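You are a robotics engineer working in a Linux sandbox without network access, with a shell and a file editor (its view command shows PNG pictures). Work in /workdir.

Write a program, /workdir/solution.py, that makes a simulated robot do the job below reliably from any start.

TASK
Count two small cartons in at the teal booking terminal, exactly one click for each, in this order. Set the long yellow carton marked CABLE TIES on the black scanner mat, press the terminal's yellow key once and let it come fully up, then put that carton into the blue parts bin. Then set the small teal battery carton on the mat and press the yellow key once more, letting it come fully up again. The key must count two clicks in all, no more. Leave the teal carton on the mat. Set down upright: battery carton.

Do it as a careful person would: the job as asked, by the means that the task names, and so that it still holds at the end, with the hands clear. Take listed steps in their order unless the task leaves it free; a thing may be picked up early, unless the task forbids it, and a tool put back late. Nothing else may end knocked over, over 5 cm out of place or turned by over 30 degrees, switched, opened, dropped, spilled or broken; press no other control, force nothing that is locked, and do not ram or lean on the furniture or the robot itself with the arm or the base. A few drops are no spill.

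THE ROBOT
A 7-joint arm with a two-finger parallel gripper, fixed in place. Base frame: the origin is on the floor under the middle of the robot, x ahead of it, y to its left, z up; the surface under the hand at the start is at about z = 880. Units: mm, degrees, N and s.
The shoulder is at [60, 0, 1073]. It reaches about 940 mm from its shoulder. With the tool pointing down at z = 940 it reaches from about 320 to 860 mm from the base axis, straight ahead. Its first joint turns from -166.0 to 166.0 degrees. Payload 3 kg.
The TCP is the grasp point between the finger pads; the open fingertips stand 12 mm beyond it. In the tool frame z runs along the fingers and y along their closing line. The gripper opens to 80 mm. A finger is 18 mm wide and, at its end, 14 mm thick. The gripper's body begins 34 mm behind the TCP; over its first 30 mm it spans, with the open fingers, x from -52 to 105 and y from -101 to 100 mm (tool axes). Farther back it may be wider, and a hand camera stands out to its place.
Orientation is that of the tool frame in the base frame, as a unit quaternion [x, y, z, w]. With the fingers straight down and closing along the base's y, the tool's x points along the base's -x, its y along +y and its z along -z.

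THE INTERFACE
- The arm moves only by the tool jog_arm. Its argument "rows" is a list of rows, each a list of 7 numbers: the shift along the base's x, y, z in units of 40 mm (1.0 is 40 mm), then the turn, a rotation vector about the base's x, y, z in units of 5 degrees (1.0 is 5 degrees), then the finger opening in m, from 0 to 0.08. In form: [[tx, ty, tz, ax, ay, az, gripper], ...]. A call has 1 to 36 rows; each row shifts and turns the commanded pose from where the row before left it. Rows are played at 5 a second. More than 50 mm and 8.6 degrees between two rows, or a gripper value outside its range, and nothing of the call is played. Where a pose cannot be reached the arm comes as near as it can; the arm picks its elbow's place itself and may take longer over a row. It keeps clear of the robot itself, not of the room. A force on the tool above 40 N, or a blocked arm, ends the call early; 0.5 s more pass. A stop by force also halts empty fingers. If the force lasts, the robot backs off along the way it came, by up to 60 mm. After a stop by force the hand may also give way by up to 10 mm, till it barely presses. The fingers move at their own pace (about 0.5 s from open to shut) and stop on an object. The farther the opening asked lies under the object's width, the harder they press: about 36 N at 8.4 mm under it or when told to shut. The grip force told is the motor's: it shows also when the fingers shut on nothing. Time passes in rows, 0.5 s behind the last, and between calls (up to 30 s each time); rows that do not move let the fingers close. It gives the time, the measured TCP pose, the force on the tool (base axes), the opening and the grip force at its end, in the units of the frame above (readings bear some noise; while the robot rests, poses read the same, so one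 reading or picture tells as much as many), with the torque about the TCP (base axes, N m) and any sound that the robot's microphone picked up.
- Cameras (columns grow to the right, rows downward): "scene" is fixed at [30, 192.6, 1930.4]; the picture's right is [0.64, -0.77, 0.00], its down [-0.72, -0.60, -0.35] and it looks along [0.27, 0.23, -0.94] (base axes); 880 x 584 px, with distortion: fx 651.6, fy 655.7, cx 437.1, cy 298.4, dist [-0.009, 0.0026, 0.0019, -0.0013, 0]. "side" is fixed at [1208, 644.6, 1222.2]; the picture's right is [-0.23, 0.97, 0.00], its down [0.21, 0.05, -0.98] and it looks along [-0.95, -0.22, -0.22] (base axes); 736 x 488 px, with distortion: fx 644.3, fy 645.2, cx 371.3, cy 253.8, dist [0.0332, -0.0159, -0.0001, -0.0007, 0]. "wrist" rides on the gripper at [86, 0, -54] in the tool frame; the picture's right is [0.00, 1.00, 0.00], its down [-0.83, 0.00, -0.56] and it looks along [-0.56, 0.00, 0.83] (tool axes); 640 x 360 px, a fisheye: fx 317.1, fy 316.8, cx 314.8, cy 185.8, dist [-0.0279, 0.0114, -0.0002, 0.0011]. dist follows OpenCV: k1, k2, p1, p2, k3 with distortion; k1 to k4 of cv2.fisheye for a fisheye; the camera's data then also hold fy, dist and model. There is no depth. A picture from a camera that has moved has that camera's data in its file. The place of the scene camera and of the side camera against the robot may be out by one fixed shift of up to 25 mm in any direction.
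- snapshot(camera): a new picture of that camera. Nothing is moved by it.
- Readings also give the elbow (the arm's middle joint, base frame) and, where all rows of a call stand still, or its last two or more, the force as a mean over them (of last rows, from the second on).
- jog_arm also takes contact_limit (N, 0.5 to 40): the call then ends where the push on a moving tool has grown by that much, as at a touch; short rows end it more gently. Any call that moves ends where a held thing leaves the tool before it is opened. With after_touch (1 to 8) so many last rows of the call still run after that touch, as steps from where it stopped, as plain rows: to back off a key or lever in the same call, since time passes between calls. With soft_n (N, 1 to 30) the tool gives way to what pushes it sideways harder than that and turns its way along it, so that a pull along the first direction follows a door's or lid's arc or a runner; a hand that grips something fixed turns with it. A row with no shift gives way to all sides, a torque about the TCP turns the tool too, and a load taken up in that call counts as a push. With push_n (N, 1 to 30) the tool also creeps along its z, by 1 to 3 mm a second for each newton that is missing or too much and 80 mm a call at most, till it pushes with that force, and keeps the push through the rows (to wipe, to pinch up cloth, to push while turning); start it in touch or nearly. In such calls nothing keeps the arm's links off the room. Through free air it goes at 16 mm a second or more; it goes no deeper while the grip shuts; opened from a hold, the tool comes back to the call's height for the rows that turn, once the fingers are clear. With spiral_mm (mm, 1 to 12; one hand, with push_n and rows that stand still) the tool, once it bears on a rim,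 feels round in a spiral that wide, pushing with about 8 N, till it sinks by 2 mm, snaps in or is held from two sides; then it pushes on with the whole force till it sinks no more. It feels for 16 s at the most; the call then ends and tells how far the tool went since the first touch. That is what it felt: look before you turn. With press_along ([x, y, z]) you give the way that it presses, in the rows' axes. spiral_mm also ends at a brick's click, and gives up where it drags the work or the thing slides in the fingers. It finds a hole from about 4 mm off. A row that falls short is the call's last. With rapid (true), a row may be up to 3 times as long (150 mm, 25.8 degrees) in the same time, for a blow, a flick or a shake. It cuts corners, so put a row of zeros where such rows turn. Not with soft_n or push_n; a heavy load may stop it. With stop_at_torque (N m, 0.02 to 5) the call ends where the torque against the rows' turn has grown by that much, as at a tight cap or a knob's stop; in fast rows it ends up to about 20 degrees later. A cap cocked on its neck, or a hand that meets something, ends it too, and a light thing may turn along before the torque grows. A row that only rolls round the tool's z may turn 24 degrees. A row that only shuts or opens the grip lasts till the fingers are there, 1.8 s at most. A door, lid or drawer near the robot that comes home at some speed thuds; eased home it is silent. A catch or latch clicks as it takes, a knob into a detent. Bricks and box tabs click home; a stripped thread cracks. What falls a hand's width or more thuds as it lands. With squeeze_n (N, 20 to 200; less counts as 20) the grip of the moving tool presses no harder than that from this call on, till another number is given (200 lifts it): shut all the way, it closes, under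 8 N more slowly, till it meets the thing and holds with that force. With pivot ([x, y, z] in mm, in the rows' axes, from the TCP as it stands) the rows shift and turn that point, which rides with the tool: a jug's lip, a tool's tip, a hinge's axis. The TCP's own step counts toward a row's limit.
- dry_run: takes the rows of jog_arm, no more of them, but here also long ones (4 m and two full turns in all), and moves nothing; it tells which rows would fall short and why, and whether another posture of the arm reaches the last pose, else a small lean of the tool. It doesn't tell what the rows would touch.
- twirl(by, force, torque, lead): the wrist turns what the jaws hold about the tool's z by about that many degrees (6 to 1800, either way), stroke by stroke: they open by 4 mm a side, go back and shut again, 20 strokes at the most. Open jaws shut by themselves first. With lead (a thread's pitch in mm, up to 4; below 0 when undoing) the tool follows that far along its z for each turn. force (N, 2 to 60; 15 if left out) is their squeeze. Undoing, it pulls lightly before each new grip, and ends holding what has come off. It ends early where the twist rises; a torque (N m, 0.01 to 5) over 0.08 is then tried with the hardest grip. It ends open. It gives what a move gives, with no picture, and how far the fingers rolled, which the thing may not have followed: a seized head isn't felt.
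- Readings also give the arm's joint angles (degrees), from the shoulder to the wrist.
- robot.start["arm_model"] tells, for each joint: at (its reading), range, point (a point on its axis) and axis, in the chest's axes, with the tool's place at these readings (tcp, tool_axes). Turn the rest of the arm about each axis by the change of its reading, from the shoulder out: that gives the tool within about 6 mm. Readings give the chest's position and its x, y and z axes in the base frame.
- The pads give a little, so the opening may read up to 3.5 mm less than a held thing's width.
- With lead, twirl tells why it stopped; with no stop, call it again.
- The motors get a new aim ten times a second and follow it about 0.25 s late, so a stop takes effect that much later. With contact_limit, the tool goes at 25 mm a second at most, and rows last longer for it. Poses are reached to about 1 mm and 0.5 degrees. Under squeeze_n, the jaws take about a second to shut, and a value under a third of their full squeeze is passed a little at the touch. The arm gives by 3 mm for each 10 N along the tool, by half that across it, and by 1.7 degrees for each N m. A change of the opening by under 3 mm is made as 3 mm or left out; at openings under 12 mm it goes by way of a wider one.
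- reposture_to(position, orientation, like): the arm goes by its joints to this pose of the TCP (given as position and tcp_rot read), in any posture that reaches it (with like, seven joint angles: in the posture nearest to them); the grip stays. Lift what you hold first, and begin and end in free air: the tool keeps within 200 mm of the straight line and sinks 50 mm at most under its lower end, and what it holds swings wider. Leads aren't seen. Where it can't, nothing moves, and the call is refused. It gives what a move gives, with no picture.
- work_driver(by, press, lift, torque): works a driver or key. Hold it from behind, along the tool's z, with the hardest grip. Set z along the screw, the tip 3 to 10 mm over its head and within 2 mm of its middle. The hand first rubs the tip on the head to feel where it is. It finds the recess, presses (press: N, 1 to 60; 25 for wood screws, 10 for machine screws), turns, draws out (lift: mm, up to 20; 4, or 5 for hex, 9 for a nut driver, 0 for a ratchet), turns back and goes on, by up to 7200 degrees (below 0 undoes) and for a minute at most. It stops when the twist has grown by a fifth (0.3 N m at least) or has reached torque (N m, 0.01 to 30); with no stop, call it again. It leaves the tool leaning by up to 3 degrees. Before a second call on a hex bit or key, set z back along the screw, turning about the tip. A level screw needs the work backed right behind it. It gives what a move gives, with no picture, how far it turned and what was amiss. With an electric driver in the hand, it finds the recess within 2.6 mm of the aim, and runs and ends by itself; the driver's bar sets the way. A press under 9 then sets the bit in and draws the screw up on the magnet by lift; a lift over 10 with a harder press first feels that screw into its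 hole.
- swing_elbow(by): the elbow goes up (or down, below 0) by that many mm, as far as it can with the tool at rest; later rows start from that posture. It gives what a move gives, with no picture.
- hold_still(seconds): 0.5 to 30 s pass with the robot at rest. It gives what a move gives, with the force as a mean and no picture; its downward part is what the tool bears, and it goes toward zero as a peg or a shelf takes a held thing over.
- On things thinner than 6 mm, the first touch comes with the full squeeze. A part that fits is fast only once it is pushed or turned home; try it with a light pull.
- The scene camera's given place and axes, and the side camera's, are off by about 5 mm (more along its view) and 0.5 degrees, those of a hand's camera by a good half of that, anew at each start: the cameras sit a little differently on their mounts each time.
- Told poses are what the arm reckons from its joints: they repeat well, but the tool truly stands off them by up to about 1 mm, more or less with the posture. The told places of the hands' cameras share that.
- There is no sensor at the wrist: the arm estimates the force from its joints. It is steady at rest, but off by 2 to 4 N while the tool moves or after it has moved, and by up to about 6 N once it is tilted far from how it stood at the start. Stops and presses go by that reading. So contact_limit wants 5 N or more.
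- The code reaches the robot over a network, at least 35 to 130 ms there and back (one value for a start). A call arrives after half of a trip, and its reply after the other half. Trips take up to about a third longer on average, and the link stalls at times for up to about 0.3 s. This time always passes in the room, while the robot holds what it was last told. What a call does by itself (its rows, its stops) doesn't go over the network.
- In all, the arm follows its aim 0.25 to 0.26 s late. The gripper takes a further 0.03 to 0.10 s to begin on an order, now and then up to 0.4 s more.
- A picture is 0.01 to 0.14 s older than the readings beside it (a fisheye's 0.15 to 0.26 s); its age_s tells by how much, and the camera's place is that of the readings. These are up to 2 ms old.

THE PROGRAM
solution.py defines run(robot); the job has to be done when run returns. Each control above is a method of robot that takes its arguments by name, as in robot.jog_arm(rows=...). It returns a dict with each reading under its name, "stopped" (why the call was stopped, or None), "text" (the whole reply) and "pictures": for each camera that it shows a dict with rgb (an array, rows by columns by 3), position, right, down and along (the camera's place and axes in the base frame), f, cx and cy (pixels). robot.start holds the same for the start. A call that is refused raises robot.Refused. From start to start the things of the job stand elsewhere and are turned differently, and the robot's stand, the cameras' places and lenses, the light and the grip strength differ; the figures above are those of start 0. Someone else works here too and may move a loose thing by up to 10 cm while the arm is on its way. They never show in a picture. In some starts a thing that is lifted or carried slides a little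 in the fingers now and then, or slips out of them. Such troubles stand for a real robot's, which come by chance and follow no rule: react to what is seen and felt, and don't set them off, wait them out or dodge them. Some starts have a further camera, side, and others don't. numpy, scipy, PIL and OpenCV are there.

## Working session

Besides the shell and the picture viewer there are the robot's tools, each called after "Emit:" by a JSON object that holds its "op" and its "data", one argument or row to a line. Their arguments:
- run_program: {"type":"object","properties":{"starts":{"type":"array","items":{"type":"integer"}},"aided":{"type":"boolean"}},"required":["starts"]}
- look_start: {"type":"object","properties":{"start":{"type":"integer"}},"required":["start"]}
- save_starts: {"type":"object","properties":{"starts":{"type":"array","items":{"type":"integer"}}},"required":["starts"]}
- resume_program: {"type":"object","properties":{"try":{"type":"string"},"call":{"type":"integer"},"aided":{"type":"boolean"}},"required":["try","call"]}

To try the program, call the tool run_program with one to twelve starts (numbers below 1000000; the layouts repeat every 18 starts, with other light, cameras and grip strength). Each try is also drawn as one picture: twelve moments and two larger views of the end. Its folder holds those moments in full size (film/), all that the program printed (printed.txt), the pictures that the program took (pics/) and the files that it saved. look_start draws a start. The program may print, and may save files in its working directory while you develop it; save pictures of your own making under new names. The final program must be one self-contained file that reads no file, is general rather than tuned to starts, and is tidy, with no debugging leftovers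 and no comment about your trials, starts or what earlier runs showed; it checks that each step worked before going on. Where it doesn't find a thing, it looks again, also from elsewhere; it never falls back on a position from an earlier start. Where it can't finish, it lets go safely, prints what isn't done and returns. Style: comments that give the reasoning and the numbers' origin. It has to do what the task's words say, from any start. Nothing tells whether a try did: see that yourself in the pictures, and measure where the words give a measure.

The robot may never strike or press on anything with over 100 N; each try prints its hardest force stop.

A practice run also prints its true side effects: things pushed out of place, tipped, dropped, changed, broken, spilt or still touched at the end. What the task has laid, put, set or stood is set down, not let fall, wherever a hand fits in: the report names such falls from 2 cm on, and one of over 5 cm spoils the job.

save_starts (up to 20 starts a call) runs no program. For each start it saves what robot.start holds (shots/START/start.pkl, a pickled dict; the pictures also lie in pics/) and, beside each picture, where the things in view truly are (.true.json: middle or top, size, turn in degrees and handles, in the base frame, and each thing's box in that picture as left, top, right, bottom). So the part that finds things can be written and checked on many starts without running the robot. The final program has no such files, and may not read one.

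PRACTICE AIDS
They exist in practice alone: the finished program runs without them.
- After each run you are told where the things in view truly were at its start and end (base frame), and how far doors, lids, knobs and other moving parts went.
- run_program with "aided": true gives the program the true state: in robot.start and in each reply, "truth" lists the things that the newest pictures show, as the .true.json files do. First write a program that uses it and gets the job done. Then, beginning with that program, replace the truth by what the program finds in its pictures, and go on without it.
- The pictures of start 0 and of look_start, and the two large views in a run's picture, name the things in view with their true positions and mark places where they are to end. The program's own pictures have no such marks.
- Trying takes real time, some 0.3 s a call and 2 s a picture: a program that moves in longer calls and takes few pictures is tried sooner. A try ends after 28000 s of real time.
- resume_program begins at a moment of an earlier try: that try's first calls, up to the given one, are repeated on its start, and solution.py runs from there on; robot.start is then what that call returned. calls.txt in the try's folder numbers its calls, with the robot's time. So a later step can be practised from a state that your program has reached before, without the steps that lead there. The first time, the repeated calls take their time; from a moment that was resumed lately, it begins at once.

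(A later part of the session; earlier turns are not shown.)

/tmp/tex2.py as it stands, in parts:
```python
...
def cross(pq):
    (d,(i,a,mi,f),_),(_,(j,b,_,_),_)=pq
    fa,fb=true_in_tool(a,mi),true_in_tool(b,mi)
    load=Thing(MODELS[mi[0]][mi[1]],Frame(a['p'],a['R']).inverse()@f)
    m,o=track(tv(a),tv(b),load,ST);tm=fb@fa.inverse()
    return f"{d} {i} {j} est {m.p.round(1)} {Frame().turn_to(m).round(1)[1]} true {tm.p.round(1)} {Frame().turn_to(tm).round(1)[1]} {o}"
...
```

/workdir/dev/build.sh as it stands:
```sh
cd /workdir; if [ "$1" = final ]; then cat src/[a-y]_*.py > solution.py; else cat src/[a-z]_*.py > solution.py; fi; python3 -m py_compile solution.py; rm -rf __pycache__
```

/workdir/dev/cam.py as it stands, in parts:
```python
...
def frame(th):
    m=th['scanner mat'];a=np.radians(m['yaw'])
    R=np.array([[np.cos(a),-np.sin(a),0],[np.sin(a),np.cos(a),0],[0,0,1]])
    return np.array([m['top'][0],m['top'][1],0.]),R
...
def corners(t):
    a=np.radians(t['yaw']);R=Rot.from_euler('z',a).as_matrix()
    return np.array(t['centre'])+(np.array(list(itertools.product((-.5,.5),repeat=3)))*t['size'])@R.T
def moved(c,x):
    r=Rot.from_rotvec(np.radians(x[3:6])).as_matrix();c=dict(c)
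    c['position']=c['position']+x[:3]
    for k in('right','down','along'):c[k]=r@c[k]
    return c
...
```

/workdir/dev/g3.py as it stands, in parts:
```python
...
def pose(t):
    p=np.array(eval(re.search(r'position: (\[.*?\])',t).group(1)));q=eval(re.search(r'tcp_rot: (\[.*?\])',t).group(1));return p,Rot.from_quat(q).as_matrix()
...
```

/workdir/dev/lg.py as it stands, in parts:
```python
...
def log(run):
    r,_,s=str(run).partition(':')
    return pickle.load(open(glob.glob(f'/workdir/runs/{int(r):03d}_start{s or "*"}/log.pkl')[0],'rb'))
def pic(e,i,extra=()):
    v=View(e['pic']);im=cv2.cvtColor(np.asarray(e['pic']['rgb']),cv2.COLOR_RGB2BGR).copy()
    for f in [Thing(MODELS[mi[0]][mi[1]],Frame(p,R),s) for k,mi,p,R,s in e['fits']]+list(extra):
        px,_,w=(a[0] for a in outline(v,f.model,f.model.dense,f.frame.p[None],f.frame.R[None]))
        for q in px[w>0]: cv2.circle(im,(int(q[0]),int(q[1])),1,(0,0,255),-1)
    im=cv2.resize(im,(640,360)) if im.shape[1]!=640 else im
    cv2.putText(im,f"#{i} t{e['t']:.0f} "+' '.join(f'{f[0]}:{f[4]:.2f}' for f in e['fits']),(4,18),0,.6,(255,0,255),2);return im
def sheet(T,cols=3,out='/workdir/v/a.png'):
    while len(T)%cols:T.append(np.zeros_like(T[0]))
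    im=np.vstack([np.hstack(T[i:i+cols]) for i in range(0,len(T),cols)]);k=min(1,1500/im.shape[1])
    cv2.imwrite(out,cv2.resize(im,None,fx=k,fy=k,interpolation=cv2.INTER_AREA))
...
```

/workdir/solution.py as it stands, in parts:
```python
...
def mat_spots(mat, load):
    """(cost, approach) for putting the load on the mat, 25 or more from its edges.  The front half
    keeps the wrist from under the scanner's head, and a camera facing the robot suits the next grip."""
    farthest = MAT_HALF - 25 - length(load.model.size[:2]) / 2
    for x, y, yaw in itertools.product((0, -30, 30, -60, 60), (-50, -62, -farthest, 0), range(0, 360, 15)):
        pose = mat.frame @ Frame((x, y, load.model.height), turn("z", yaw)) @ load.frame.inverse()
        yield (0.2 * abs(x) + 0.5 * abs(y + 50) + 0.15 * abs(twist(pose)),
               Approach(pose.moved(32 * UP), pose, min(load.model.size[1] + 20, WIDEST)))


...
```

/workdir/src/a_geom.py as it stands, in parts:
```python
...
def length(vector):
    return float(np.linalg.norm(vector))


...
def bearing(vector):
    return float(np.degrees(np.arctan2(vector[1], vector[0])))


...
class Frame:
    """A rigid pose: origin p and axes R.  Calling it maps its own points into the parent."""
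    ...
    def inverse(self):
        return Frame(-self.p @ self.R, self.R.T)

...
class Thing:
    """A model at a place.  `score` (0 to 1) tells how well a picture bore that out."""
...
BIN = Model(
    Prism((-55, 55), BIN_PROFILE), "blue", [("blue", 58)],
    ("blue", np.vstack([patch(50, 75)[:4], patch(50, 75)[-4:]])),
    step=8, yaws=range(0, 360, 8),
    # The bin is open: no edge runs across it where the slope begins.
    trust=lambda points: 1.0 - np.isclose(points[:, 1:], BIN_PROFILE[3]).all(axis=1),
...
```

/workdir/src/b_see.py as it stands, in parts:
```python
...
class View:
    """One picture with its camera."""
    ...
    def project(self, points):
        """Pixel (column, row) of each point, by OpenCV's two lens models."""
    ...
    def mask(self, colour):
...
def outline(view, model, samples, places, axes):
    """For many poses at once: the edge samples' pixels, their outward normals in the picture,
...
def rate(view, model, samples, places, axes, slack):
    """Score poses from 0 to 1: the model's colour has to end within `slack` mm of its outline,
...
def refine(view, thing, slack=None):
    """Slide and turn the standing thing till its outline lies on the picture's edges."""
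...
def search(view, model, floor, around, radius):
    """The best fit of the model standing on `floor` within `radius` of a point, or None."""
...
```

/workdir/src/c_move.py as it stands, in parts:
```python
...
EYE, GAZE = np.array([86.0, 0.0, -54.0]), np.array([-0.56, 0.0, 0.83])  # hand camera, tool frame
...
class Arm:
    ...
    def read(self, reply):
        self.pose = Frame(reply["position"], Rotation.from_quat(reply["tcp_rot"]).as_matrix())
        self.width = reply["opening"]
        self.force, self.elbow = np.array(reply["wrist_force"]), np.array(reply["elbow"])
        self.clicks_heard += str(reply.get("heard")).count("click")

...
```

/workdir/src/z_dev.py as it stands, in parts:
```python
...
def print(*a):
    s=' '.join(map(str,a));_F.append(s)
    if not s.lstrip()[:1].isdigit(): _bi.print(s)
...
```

View /workdir/v/ends042.png

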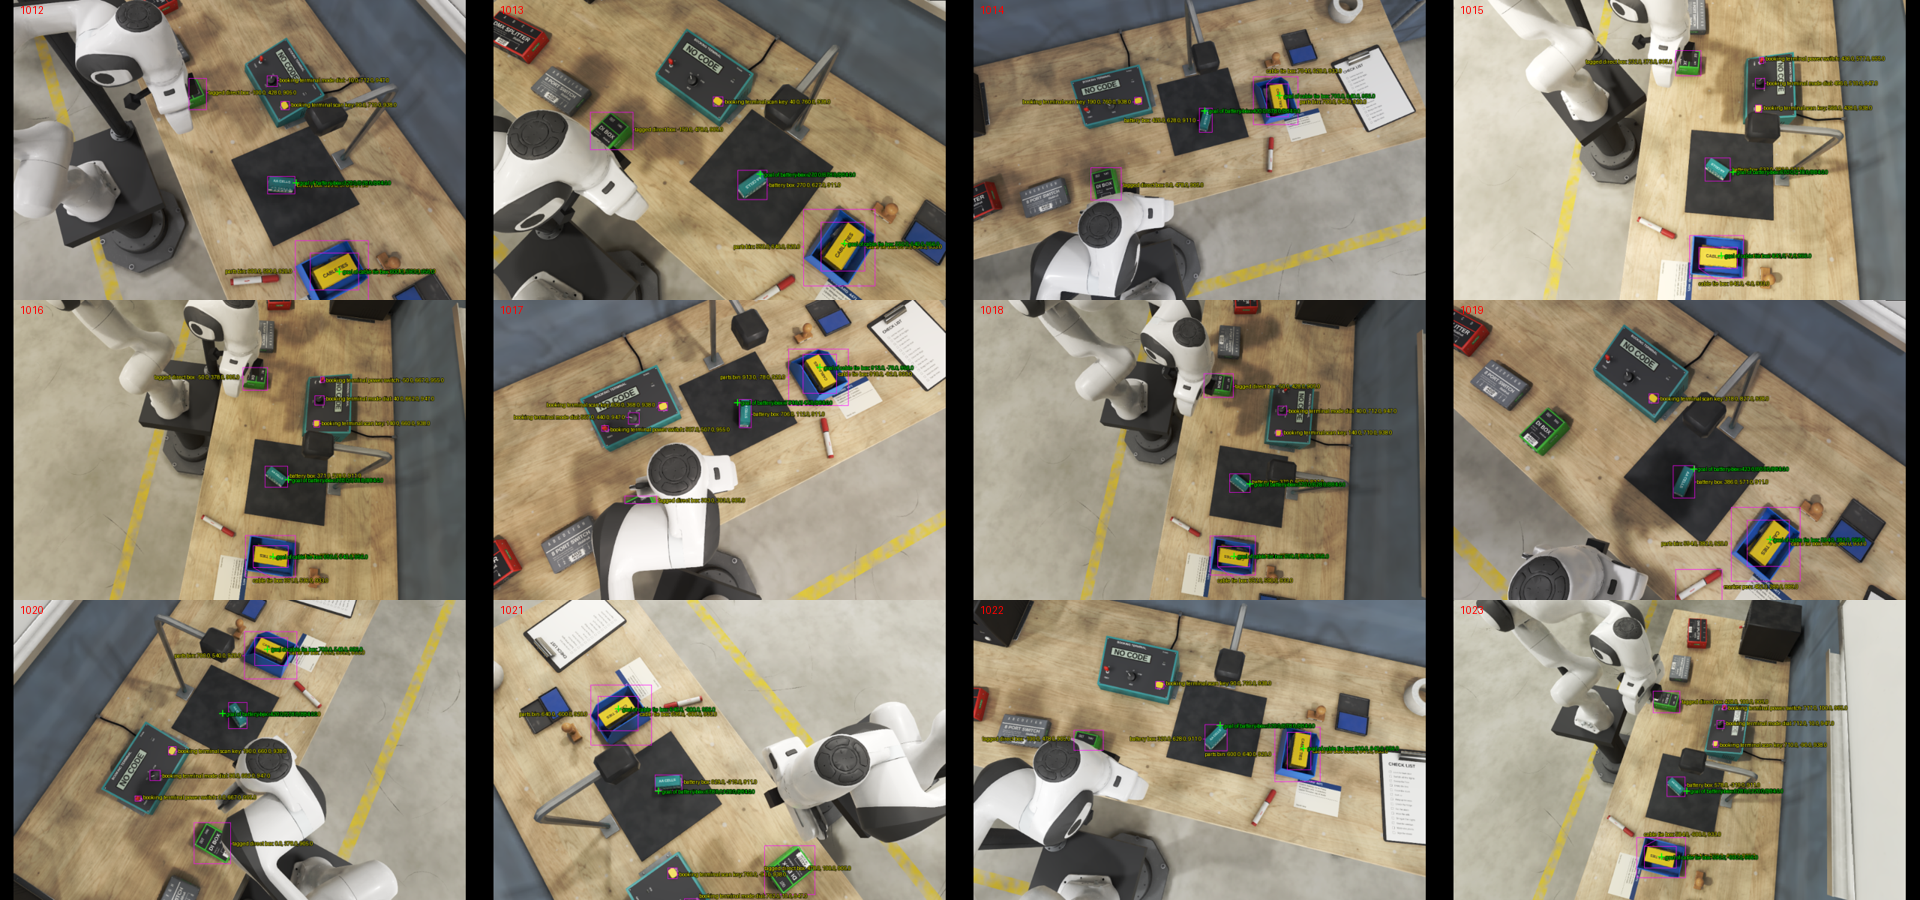

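View /workdir/runs/042_start1013/film.png

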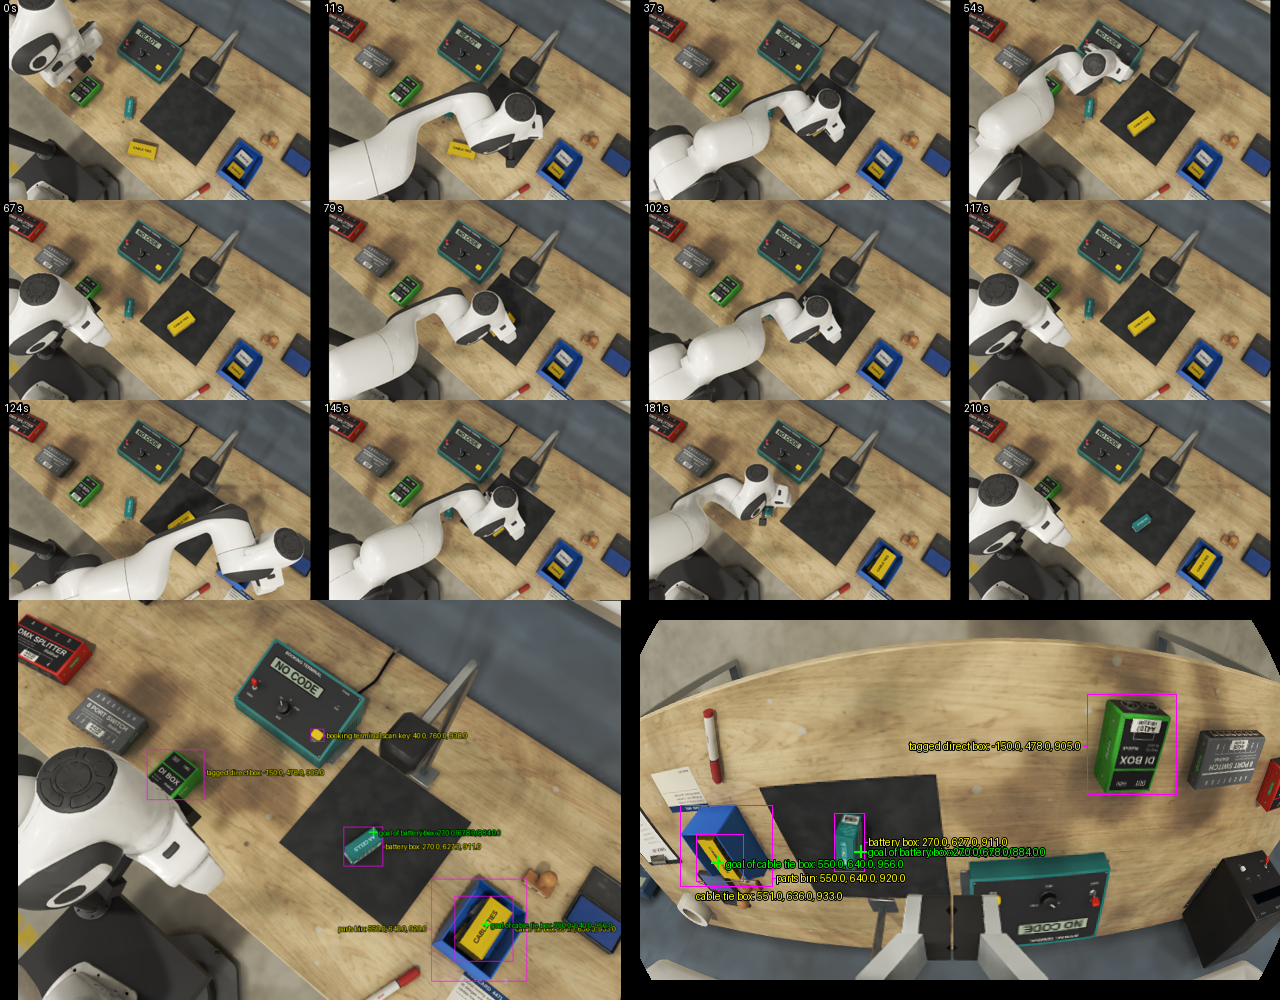

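```bash
cd /workdir; cp solution.py dev/final_042.py; sh dev/build.sh; sed -i 's/0.5 \* abs(y + 50)/5 * abs(y)/; s/0.2 \* abs(x) + 5/5 * abs(x) + 5/' solution.py; grep -n "5 \* abs(y)" solution.py
```

```text
888:        yield (5 * abs(x) + 5 * abs(y) + 0.15 * abs(twist(pose)),
```

Emit:
{"op": "run_program", "data": {
  "starts": [1013]
}}

```text
start 1013: the program ran to its end; ended at 715 s after 480 calls; force stops 0; side effects: none; picture: runs/043_start1013/film.png
truly, at the start (base frame, mm): cable tie box middle [215.0, 438.0, 900.0], turned 26.0 degrees; scanner mat top [270.0, 678.0, 884.0], turned 0.0 degrees; booking terminal scan key middle [40.0, 760.0, 938.0], slid to -0.0 (shut 0.0, open 3.0); parts bin middle [550.0, 640.0, 920.0], turned 180.0 degrees; battery box middle [57.0, 540.0, 907.0], turned -56.0 degrees; tagged direct box middle [-150.0, 478.0, 905.0], turned 0.0 degrees; booking terminal mode dial middle [-60.0, 762.0, 947.0], turned to 0.0 degrees (shut 0.0, open 100.0); booking terminal power switch middle [-150.0, 767.0, 955.0], turned to 50.0 degrees (shut 0.0, open 50.0)
truly, at the end (base frame, mm): cable tie box middle [253.0, 743.0, 904.0], turned 76.0 degrees; scanner mat top [270.0, 678.0, 884.0], turned 0.0 degrees; booking terminal scan key middle [40.0, 760.0, 938.0], slid to -0.0 (shut 0.0, open 3.0); parts bin middle [550.0, 640.0, 920.0], turned 180.0 degrees; battery box middle [57.0, 540.0, 907.0], turned -56.0 degrees; tagged direct box middle [-150.0, 478.0, 905.0], turned 0.0 degrees
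truly, parts that move: booking terminal scan key slides from 0 (shut) to 3 (open) mm: -0 at the start, -0 to 3 on the way, -0 at the end; booking terminal mode dial turns from 0 (shut) to 100 (open) degrees: 0 at the start, 0 to 0 on the way, 0 at the end; booking terminal power switch turns from 0 (shut) to 50 (open) degrees: 50 at the start, 50 to 50 on the way, 50 at the end
Hindered: the parts bin cannot be made out.
Hindered: the parts bin is not where it was.
Hindered: the parts bin cannot be made out.
Hindered: the parts bin cannot be made out.
Hindered: the parts bin cannot be made out.
Hindered: the parts bin cannot be made out.
Hindered: the parts bin cannot be made out.
Hindered: the CABLE TIES carton is not where it was.
Hindered: the parts bin cannot be made out.
Hindered: the parts bin cannot be made out.
Hindered: the parts bin cannot be made out.
Hindered: the parts bin cannot be made out.
Given up: 12 tries have failed.  Not done: put the CABLE TIES carton into the bin; set the battery carton on the mat; count the battery carton in; take the hand clear.
```

```bash
cd /workdir; cp dev/final_042.py solution.py; grep -v " jog " runs/043_start1013/dev.txt | cut -c1-140 | sed -n 1,62p
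```

```text
   0.0 find radi #0 ('mat', 0) s0.95 [271.6, 680.7, 884.0] [89.5, 0.0, 0.0]
   0.0 find radi #0 ('terminal', 0) s0.97 [35.2, 765.2, 942.0] [0.0, 0.0, 0.0]
   5.6 find fish #1 ('mat', 0) s0.88 [271.5, 678.4, 884.0] [179.9, 0.0, 0.0]
   5.6 find fish #1 ('terminal', 0) s0.85 [42.4, 753.9, 942.0] [-0.3, 0.0, 0.0]
   5.6 choose to look from: [332.0, 550.0, 1104.0] [308.0, 0.0, 0.0] tw-64 sp577
  10.8 choose to look from: [136.0, 585.0, 1079.0] [198.0, 12.0, 0.0] tw65 sp525
  15.1 find radi #3 ('bin', 0) s0.73 [556.2, 636.1, 960.0] [-0.1, 0.0, 0.0]
  15.1 find fish #3 ('bin', 0) s0.75 [552.8, 640.9, 960.0] [0.3, 0.0, 0.0]
  15.1 find fish #3 ('bin', 0) s0.57 [576.4, 626.5, 960.0] [-90.2, 0.0, 0.0]
  15.1 find fish #3 ('bin', 0) s0.95 [552.3, 641.2, 960.0] [-0.2, 0.0, 0.0]
  15.1 find radi #3 ('ties', 0) s1.00 [212.9, 434.2, 920.0] [25.4, 0.0, 0.0]
  15.1 find radi #3 ('cells', 0) s0.97 [53.6, 539.2, 934.0] [123.1, 0.0, 0.0]
  15.1 find radi #3 ('device', 0) s1.00 [-155.9, 477.4, 930.0] [179.6, 0.0, 0.0]
  15.1 survey mount [2.1, 1.0, -5.6] [-0.1, 0.1, -0.0] mat [270.3, 678.4, 884.0] [0.1, 0.0, 0.0] term [39.6, 757.1, 942.0] [0.1, 0.0, 0.0] s
  15.1 choose to look from: [200.0, 428.0, 1015.0] [205.0, 0.0, 0.0] tw47 sp392
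  20.8 find fish #4 ('ties', 0) s0.97 [216.2, 438.8, 920.0] [-153.8, 0.0, 0.0]
  20.8 choose to grip the CABLE TIES carton: [216.0, 439.0, 904.0] [206.0, 0.0, 0.0] tw44 sp380
  23.1   confirm #5 ('ties', 0) s1.00 [217.0, 439.1, 920.0] [-153.7, 0.0, 0.0] gap 0.8
  27.8 take_over load [0.1, -0.0, -15.7] [0.0, -0.2, 179.9]
  29.1 find radi #7 ('cells', 0) s0.97 [53.7, 539.1, 934.0] [123.1, 0.0, 0.0]
  29.1 find radi #7 ('bin', 0) s0.73 [556.2, 636.1, 960.0] [-0.1, 0.0, 0.0]
  29.1 choose onto the mat: [270.0, 678.0, 908.0] [255.0, -0.0, 0.0] tw-2 sp625
  34.0   print s0.96 moved [-0.0, -0.0, 0.0] [0.0, 0.0, 0.0]
  34.0 check_load False #8 ('ties', 0) s1.00 [271.0, 678.4, 955.9] [-104.8, 0.2, -0.1]
  40.7 choose to look from: [255.0, 629.0, 1005.0] [253.0, 24.0, 0.0] tw-0 sp502
  43.3 find fish #9 ('ties', 0) s1.00 [270.5, 679.4, 924.0] [75.1, 0.0, 0.0]
  47.4 choose to the key: [28.0, 755.0, 963.0] [270.0, 32.0, -12.0] tw2 sp572
  50.3 find radi #10 ('ties', 0) s1.00 [270.5, 677.8, 924.0] [74.5, 0.0, 0.0]
  50.3   measure_key #11 ('terminal', 0) s0.86 [41.0, 756.4, 942.0] [0.2, 0.0, 0.0] gap 1.6
  50.3 choose to the key: [29.0, 756.0, 963.0] [270.0, 33.0, -12.0] tw2 sp572
  56.4 choose to look from: [523.0, 603.0, 1105.0] [232.0, 0.0, 0.0] tw0 sp713
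  62.9 find fish bin None
  62.9 find fish bin None
  62.9 find fish bin None
  62.9 find radi bin None
  62.9 find radi bin None
  69.4 find fish #16 ('bin', 0) s0.79 [555.1, 643.4, 960.0] [0.3, 0.0, 0.0]
  69.4 find fish #16 ('bin', 0) s0.79 [555.1, 643.4, 960.0] [0.3, 0.0, 0.0]
  69.4 find radi #16 ('bin', 0) s0.73 [556.2, 636.1, 960.0] [-0.2, 0.0, 0.0]
  69.4 find radi #16 ('bin', 0) s0.73 [556.2, 636.1, 960.0] [-0.1, 0.0, 0.0]
  69.4 choose to look from: [508.0, 582.0, 1092.0] [232.0, 12.0, 0.0] tw0 sp638
  76.1 find fish bin None
  76.1 find fish bin None
  76.1 find fish bin None
  76.1 find radi bin None
  76.1 find radi bin None
  82.5 find fish #21 ('bin', 0) s0.81 [551.3, 641.4, 960.0] [0.4, 0.0, 0.0]
  82.5 find fish #21 ('bin', 0) s0.81 [551.2, 641.4, 960.0] [0.3, 0.0, 0.0]
  82.5 find radi #21 ('bin', 0) s0.72 [556.1, 636.1, 960.0] [-0.1, 0.0, 0.0]
  82.5 find radi #21 ('bin', 0) s0.72 [556.2, 636.2, 960.0] [-0.0, 0.0, 0.0]
  82.5 choose to look from: [522.0, 603.0, 1105.0] [233.0, 0.0, 0.0] tw-0 sp713
  89.7 find fish bin None
  89.7 find fish #24 ('bin', 0) s0.53 [561.4, 640.3, 960.0] [0.4, 0.0, 0.0]
  89.7 find fish #24 ('bin', 0) s0.53 [561.4, 640.3, 960.0] [0.4, 0.0, 0.0]
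  89.7 find radi bin None
  89.7 find radi bin None
  96.2 find fish #26 ('bin', 0) s0.83 [551.5, 641.3, 960.0] [0.1, 0.0, 0.0]
  96.2 find fish #26 ('bin', 0) s0.84 [551.5, 641.2, 960.0] [0.2, 0.0, 0.0]
  96.2 find radi #26 ('bin', 0) s0.74 [556.2, 636.1, 960.0] [-0.1, 0.0, 0.0]
  96.2 find radi #26 ('bin', 0) s0.74 [556.2, 636.2, 960.0] [-0.0, 0.0, 0.0]
  96.2 choose to look from: [522.0, 603.0, 1105.0] [233.0, 0.0, 0.0] tw0 sp713
 103.4 find fish bin None
```

View /workdir/runs/043_start1013/film.png

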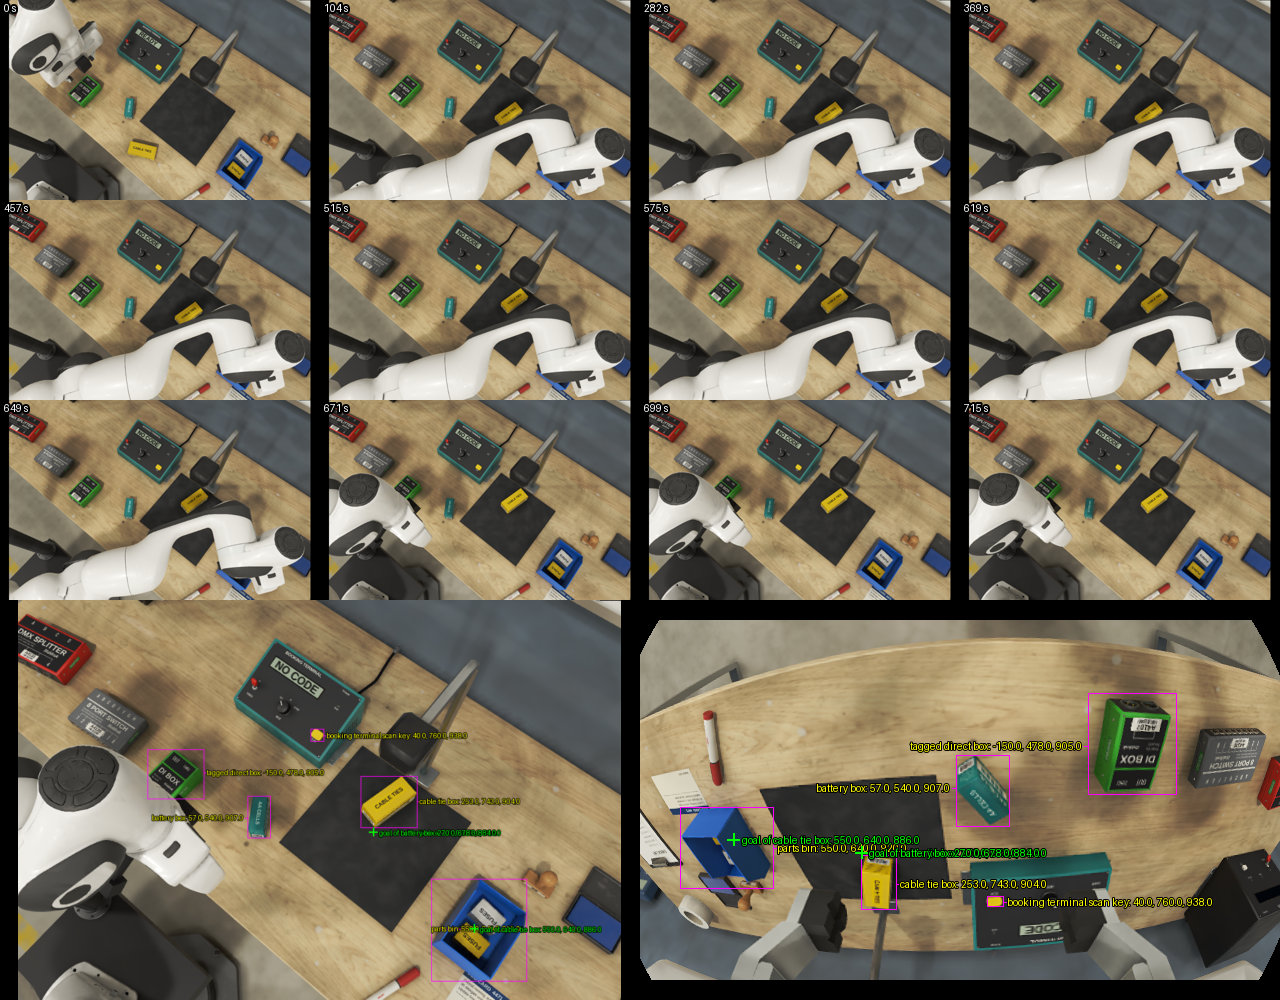

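```bash
cd /workdir/dev; ls -la ../runs/043_start1013 | head; ls ../runs/*/log.pkl | wc -l; cat > p5.py <<'E'
import json,glob
from PIL import Image
from lg import *
def load(f):
    j=json.load(open(f[:-4]+'.json'));j['rgb']=np.array(Image.open(f).convert('RGB'));return j
fs=sorted(glob.glob('/workdir/runs/043_start1013/pics/*_wrist.png'))
print(len(fs))
T=[]
for f in fs:
    p=load(f)
    if length(np.array(p['position'])-(550,640,960))<270:
        v=View(p);im=cv2.cvtColor(p['rgb'],cv2.COLOR_RGB2BGR)
        t=Thing(BIN,Frame((550,640,960)));r=refine(v,t)
        print(f[-13:],r.score,r.frame.p)
        T+=[pic(dict(pic=p,fits=[],t=0),0,[r]),cv2.cvtColor((v.mask('blue')*255).astype(np.uint8),cv2.COLOR_GRAY2BGR),cv2.applyColorMap(np.clip((v.hsv[...,0]-180)*255/50,0,255).astype(np.uint8),cv2.COLORMAP_JET)]
        hull=np.zeros(v.clear.shape,np.uint8);cv2.fillConvexPoly(hull,cv2.convexHull(v.project(r.corners()).astype(np.int32)),1)
        h=v.hsv[(hull>0)&(v.hsv[...,0]>170)&(v.hsv[...,0]<250)]
        print(np.percentile(h,[1,10,50,90,99],axis=0).round(2).T)
        if len(T)>=6:break
sheet(T,3)
E
python3 p5.py
```

```text
total 233724
drwxr-xr-x   4 agent agent      4096 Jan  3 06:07 .
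drwxr-xr-x 125 agent agent      4096 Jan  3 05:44 ..
-rw-r--r--   1 agent agent      9741 Jan  1  1970 calls.txt
-rw-r--r--   1 agent agent     41776 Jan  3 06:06 dev.txt
drwxr-xr-x   2 agent agent      4096 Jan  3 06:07 film
-rw-r--r--   1 agent agent   1528855 Jan  1  1970 film.png
-rw-r--r--   1 agent agent 237617493 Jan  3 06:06 log.pkl
drwxr-xr-x   2 agent agent     20480 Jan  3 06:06 pics
-rw-r--r--   1 agent agent       706 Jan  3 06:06 printed.txt
80
146
051_wrist.png 0.4149033870360208 [563.27835679 640.52037628 960.        ]
[[2.1057e+02 2.1495e+02 2.1735e+02 2.2363e+02 2.3669e+02]
 [6.0000e-02 5.0000e-01 7.9000e-01 9.1000e-01 9.7000e-01]
 [4.0000e-02 1.1000e-01 3.1000e-01 6.6000e-01 7.3000e-01]]
052_wrist.png 0.511796416323632 [550.00766496 637.4960485  960.        ]
[[2.1074e+02 2.1506e+02 2.1759e+02 2.2854e+02 2.4130e+02]
 [6.0000e-02 2.2000e-01 7.8000e-01 9.1000e-01 9.7000e-01]
 [4.0000e-02 1.2000e-01 3.2000e-01 6.4000e-01 7.2000e-01]]
```

View /workdir/v/a.png

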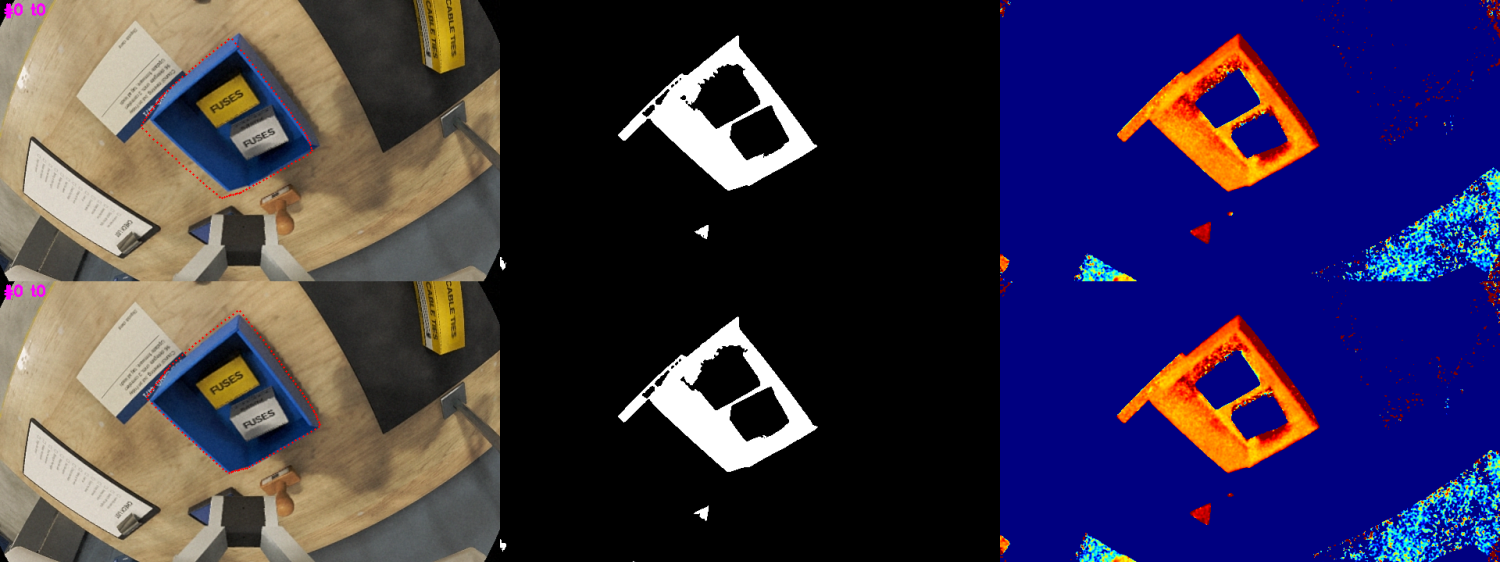

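```bash
cd /workdir/dev; grep -E "^ +(5[6-9]|6[0-9]|7[0-6])\.[0-9] (jog|elbow)" ../runs/043_start1013/dev.txt | cut -c1-200; cat ../runs/043_start1013/pics/05[12]_wrist.json; echo; cat > p6.py <<'E'
from lg import *
L=log('43:1013')
pickle.dump(L[:30],open('l1013.pkl','wb'))
mount=Frame([2.1,1.0,-5.6],Rotation.from_euler('ZYX',[-.1,.1,0],degrees=True).as_matrix())
T=[]
for i in (12,13,17,18):
    e=L[i];pose=Frame(e['p'],e['R'])
    if e['cam']!='wrist': print(i,'scene');continue
    for dz in (0,-4,-8):
        m=Frame(mount.p+dz*GAZE,mount.R)
        v=View(e['pic']).moved(pose@m@pose.inverse())
        r=search(v,BIN,880,np.array([550,640,960.]),60)
        t=Thing(BIN,Frame((550,640,960)))
        print(i,e['pic']['age_s'],dz,round(r.score,2),r.frame.p.round(1),round(bearing(r.frame.R[:,0]),1),'true',rate(v,BIN,BIN.dense,t.frame.p[None],t.frame.R[None],2.0).round(2),rate(v,BIN,BIN.dense,t.frame.p[None],t.frame.R[None],4.0).round(2))
        if dz==0:
            im=cv2.resize(cv2.cvtColor(np.asarray(e['pic']['rgb']),cv2.COLOR_RGB2BGR),None,fx=2,fy=2)
            for f,c in((r,(0,0,255)),(t,(0,255,0))):
                px,_,w=(a[0] for a in outline(v,BIN,BIN.dense,f.frame.p[None],f.frame.R[None]))
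                for q in px[w>0]: cv2.circle(im,(int(2*q[0]+.5),int(2*q[1]+.5)),1,c,-1)
            T.append(im[40:560,300:940])
sheet(T,2)
E
python3 p6.py
```

```text
  56.4 jog n3  -> [29.2, 733.5, 1021.1] err0.9 F[2.0, 1.3, -0.5] w0.0 g12.6 q[81, 24, 13, 106, 20, 19, -20]  
  62.9 jog n26  -> [520.9, 602.7, 1104.3] err2.1 F[2.2, -0.7, 0.2] w0.0 g13.1 q[55, 47, -6, 43, 4, 90, -1]  
  69.4 jog n23  -> [84.7, 378.2, 1199.7] err1.0 F[1.6, 1.2, -1.4] w0.0 g12.9 q[76, -36, 8, 135, 5, 76, -5]  
  76.1 jog n21  -> [509.1, 583.3, 1091.0] err2.1 F[0.7, -0.1, -1.1] w0.0 g12.2 q[58, 27, -7, 81, 4, 60, -2]  
{"position": [467.9, 534.8, 1157.9], "right": [-0.7911, 0.6116, 0.0015], "down": [0.5064, 0.6537, 0.5624], "along": [0.343, 0.4458, -0.8269], "f": 317.1, "cx": 314.8, "cy": 185.8, "fy": 316.8, "dist": [-0.0279, 0.0114, -0.0002, 0.0011], "model": "fisheye", "age_s": 0.232}{"position": [467.8, 534.7, 1158.1], "right": [-0.7912, 0.6115, 0.0014], "down": [0.5062, 0.6537, 0.5627], "along": [0.3432, 0.4459, -0.8267], "f": 317.1, "cx": 314.8, "cy": 185.8, "fy": 316.8, "dist": [-0.0279, 0.0114, -0.0002, 0.0011], "model": "fisheye", "age_s": 0.242}
12 0.232 0 0.46 [561.7 640.3 960. ] 0.3 true [0.64] [0.66]
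12 0.232 -4 0.51 [560.9 639.7 960. ] 0.4 true [0.64] [0.72]
12 0.232 -8 0.42 [553.3 611.1 960. ] -179.9 true [0.5] [0.76]
13 0.242 0 0.47 [562.  640.2 960. ] 0.2 true [0.65] [0.67]
13 0.242 -4 0.48 [561. 639. 960.] 0.2 true [0.61] [0.71]
13 0.242 -8 0.42 [553.6 611.3 960. ] -179.8 true [0.45] [0.75]
17 0.229 0 0.5 [551.5 639.9 960. ] 0.3 true [0.5] [0.48]
17 0.229 -4 0.51 [552.2 638.5 960. ] 0.2 true [0.44] [0.49]
17 0.229 -8 0.54 [553.  636.9 960. ] 0.6 true [0.22] [0.54]
18 0.242 0 0.51 [551.5 640.  960. ] 0.2 true [0.53] [0.53]
18 0.242 -4 0.55 [552.2 638.5 960. ] 0.2 true [0.46] [0.51]
18 0.242 -8 0.55 [553.  637.1 960. ] 0.6 true [0.25] [0.53]
```

View /workdir/v/a.png

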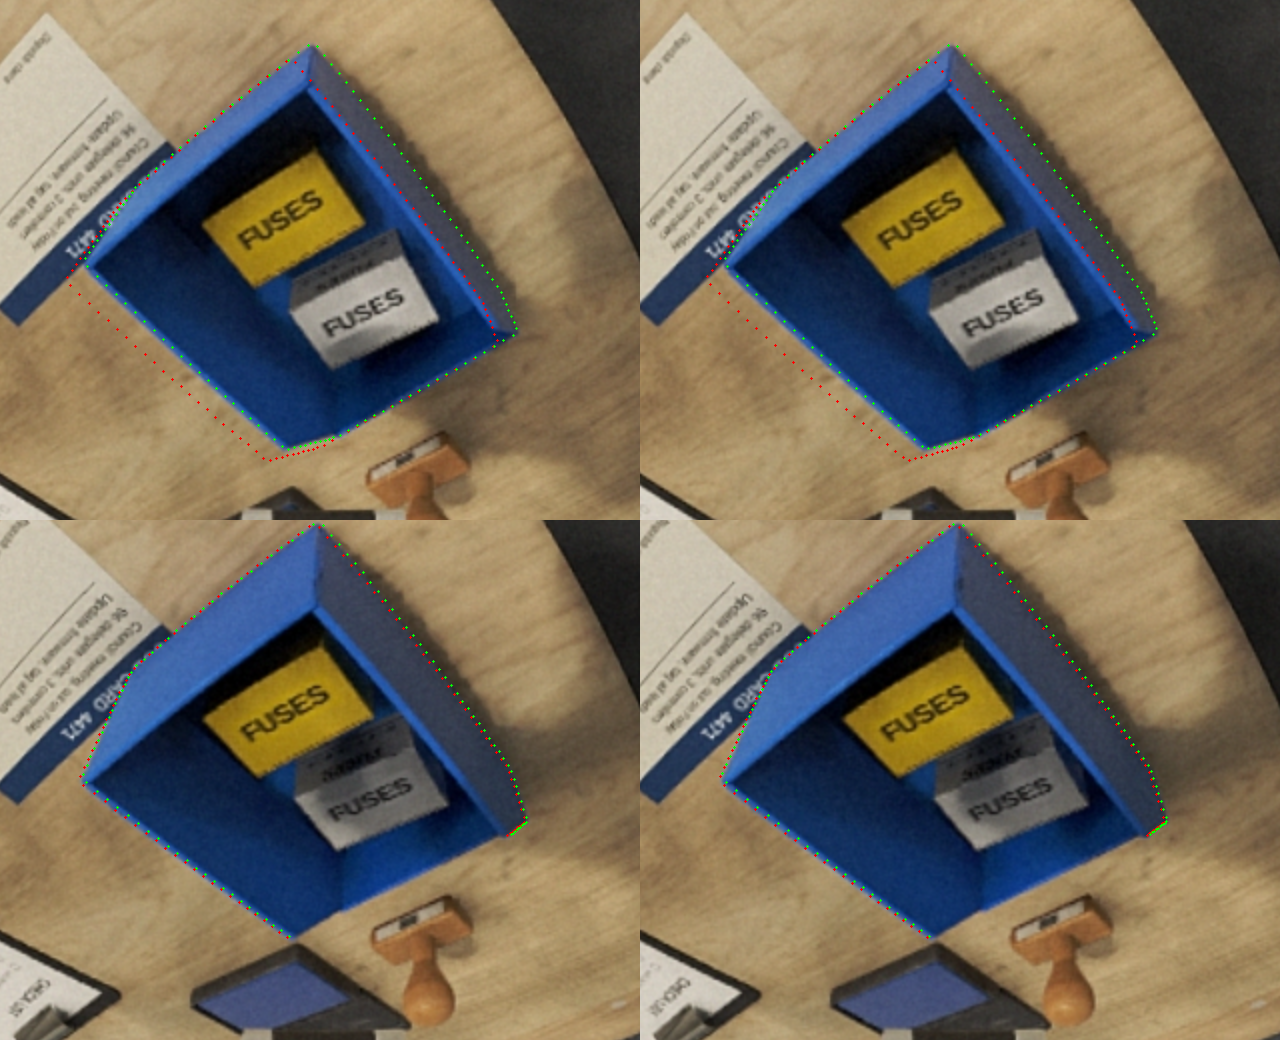

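```bash
cd /workdir/dev; rm -f ../runs/043_start1013/log.pkl.bak; cat > p7.py <<'E'
import json,re,glob,os
from lg import *
BINS={}
for f in glob.glob('/workdir/shots/*/**/*.true.json',recursive=True):
    s=int(f.split('/')[3]);j=json.load(open(f))
    for t in (j if isinstance(j,list) else j.get('things',[])):
        if t['name']=='parts bin': BINS[s%18]=(t['centre'],t['yaw'])
print(len(BINS),BINS)
items=[]
for f in sorted(glob.glob('/workdir/runs/0[234]*_start*/log.pkl')):
    d=f.split('/')[-2]
    if int(d[:3])<24 or not os.path.exists(f[:-7]+'dev.txt'): continue
    m=re.search(r'survey mount (\[.*?\]) (\[.*?\]).* scene \[(.*?)\]',open(f[:-7]+'dev.txt').read())
    s=int(d.split('start')[1])
    if not m or s%18 not in BINS: continue
    mount=Frame(eval(m[1]),Rotation.from_euler('ZYX',eval(m[2]),degrees=True).as_matrix())
    L=pickle.load(open(f,'rb'))
    if d.startswith('043'): L=L[:30]
    for i,e in enumerate(L):
        c,yaw=BINS[s%18];c=np.array([c[0],c[1],960.])
        pose=Frame(e['p'],e['R']);mo=pose@mount@pose.inverse()
        if e['cam']!='wrist':
            if i==0: items.append(dict(n=f'{d}#{i}',kind='scene',pic=e['pic'],mo=(np.array(m[3].split(),float),np.eye(3)),pose=(pose.p,pose.R),w=e['width'],c=c,yaw=yaw))
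            continue
        dist=length(c-e['pic']['position']);off=length(np.cross(c-e['pic']['position'],e['pic']['along']))
        kind=None
        if i in(1,2,3): kind='survey'
        elif 200<dist<380 and off<25: kind='inspect' if (any(x[1][0]=='bin' for x in e['fits']) or e['width']<5) else 'in_bin'
        if kind: items.append(dict(n=f'{d}#{i}',kind=kind,pic=e['pic'],mo=(mo.p,mo.R),pose=(pose.p,pose.R),w=e['width'],c=c,yaw=yaw))
pickle.dump(items,open('/tmp/bins.pkl','wb'))
print(collections.Counter(i['kind'] for i in items))
v=View(pickle.load(open('l1013.pkl','rb'))[12]['pic']);print(v.hsv[100,338:362].round(2).tolist())
v=View(pickle.load(open('l1013.pkl','rb'))[17]['pic']);print(v.hsv[100,334:378:2].round(2).tolist())
E
python3 p7.py | sed 's/0000[0-9]*//g; s/9999[0-9]*/9/g'
```

```text
18 {3: ([912.0, -78.0, 920.0], 135.0), 2: ([700.0, 540.0, 920.0], 180.0), 10: ([650.0, 590.0, 920.0], 180.0), 15: ([590.0, -600.0, 920.0], 90.0), 0: ([700.0, 540.0, 920.0], 180.0), 5: ([550.0, 640.0, 920.0], 180.0), 8: ([650.0, 540.0, 920.0], 180.0), 6: ([700.0, 640.0, 920.0], 180.0), 17: ([700.0, 640.0, 920.0], 180.0), 4: ([600.0, 590.0, 920.0], 180.0), 9: ([912.0, -78.0, 920.0], 135.0), 12: ([700.0, 540.0, 920.0], 180.0), 14: ([600.0, 640.0, 920.0], 180.0), 16: ([650.0, 640.0, 920.0], 180.0), 11: ([594.0, 382.0, 920.0], 135.0), 7: ([842.0, -7.0, 920.0], 135.0), 13: ([640.0, -600.0, 920.0], 90.0), 1: ([600.0, 540.0, 920.0], 180.0)}
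Counter({'survey': 153, 'inspect': 80, 'scene': 51, 'in_bin': 51})
[[220.5399932861328, 0.54, 0.479], [223.7100067138672, 0.409, 0.409], [227.9499969482422, 0.3, 0.37], [231.19000244140625, 0.239, 0.349], [230.0500030517578, 0.23, 0.349], [228.3300018310547, 0.219, 0.34], [228.52000427246094, 0.219, 0.34], [230.0399932861328, 0.2, 0.34], [228.69, 0.2, 0.33], [228.97000122070312, 0.209, 0.33], [233.27999877929688, 0.209, 0.33], [239.41000366210938, 0.18, 0.33], [242.75, 0.15, 0.33], [245.6699981689453, 0.119, 0.319], [267.30999755859375, 0.079, 0.289], [349.25, 0.079, 0.27], [24.39, 0.2, 0.259], [30.93, 0.289, 0.259], [31.479, 0.33, 0.259], [32.619998931884766, 0.349, 0.27], [33.549, 0.349, 0.28], [34.33000183105469, 0.34, 0.289], [34.59, 0.349, 0.289], [33.91999816894531, 0.37, 0.31]]
[[212.6699981689453, 0.79, 0.189], [215.889, 0.779, 0.36], [217.11, 0.75, 0.6], [217.69000244140625, 0.759, 0.649], [218.6199951171875, 0.69, 0.56], [218.80999755859375, 0.55, 0.409], [221.19, 0.37, 0.33], [221.47000122070312, 0.34, 0.31], [224.0, 0.34, 0.31], [224.0, 0.319, 0.31], [223.58999633789062, 0.319, 0.31], [222.6300048828125, 0.319, 0.319], [220.5500030517578, 0.33, 0.319], [222.92999267578125, 0.31, 0.31], [221.0500030517578, 0.3, 0.31], [221.5500030517578, 0.28, 0.3], [222.47000122070312, 0.3, 0.3], [221.30999755859375, 0.289, 0.289], [221.5, 0.27, 0.28], [229.41000366210938, 0.159, 0.25], [18.319, 0.129, 0.23], [34.84, 0.3, 0.23]]
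```

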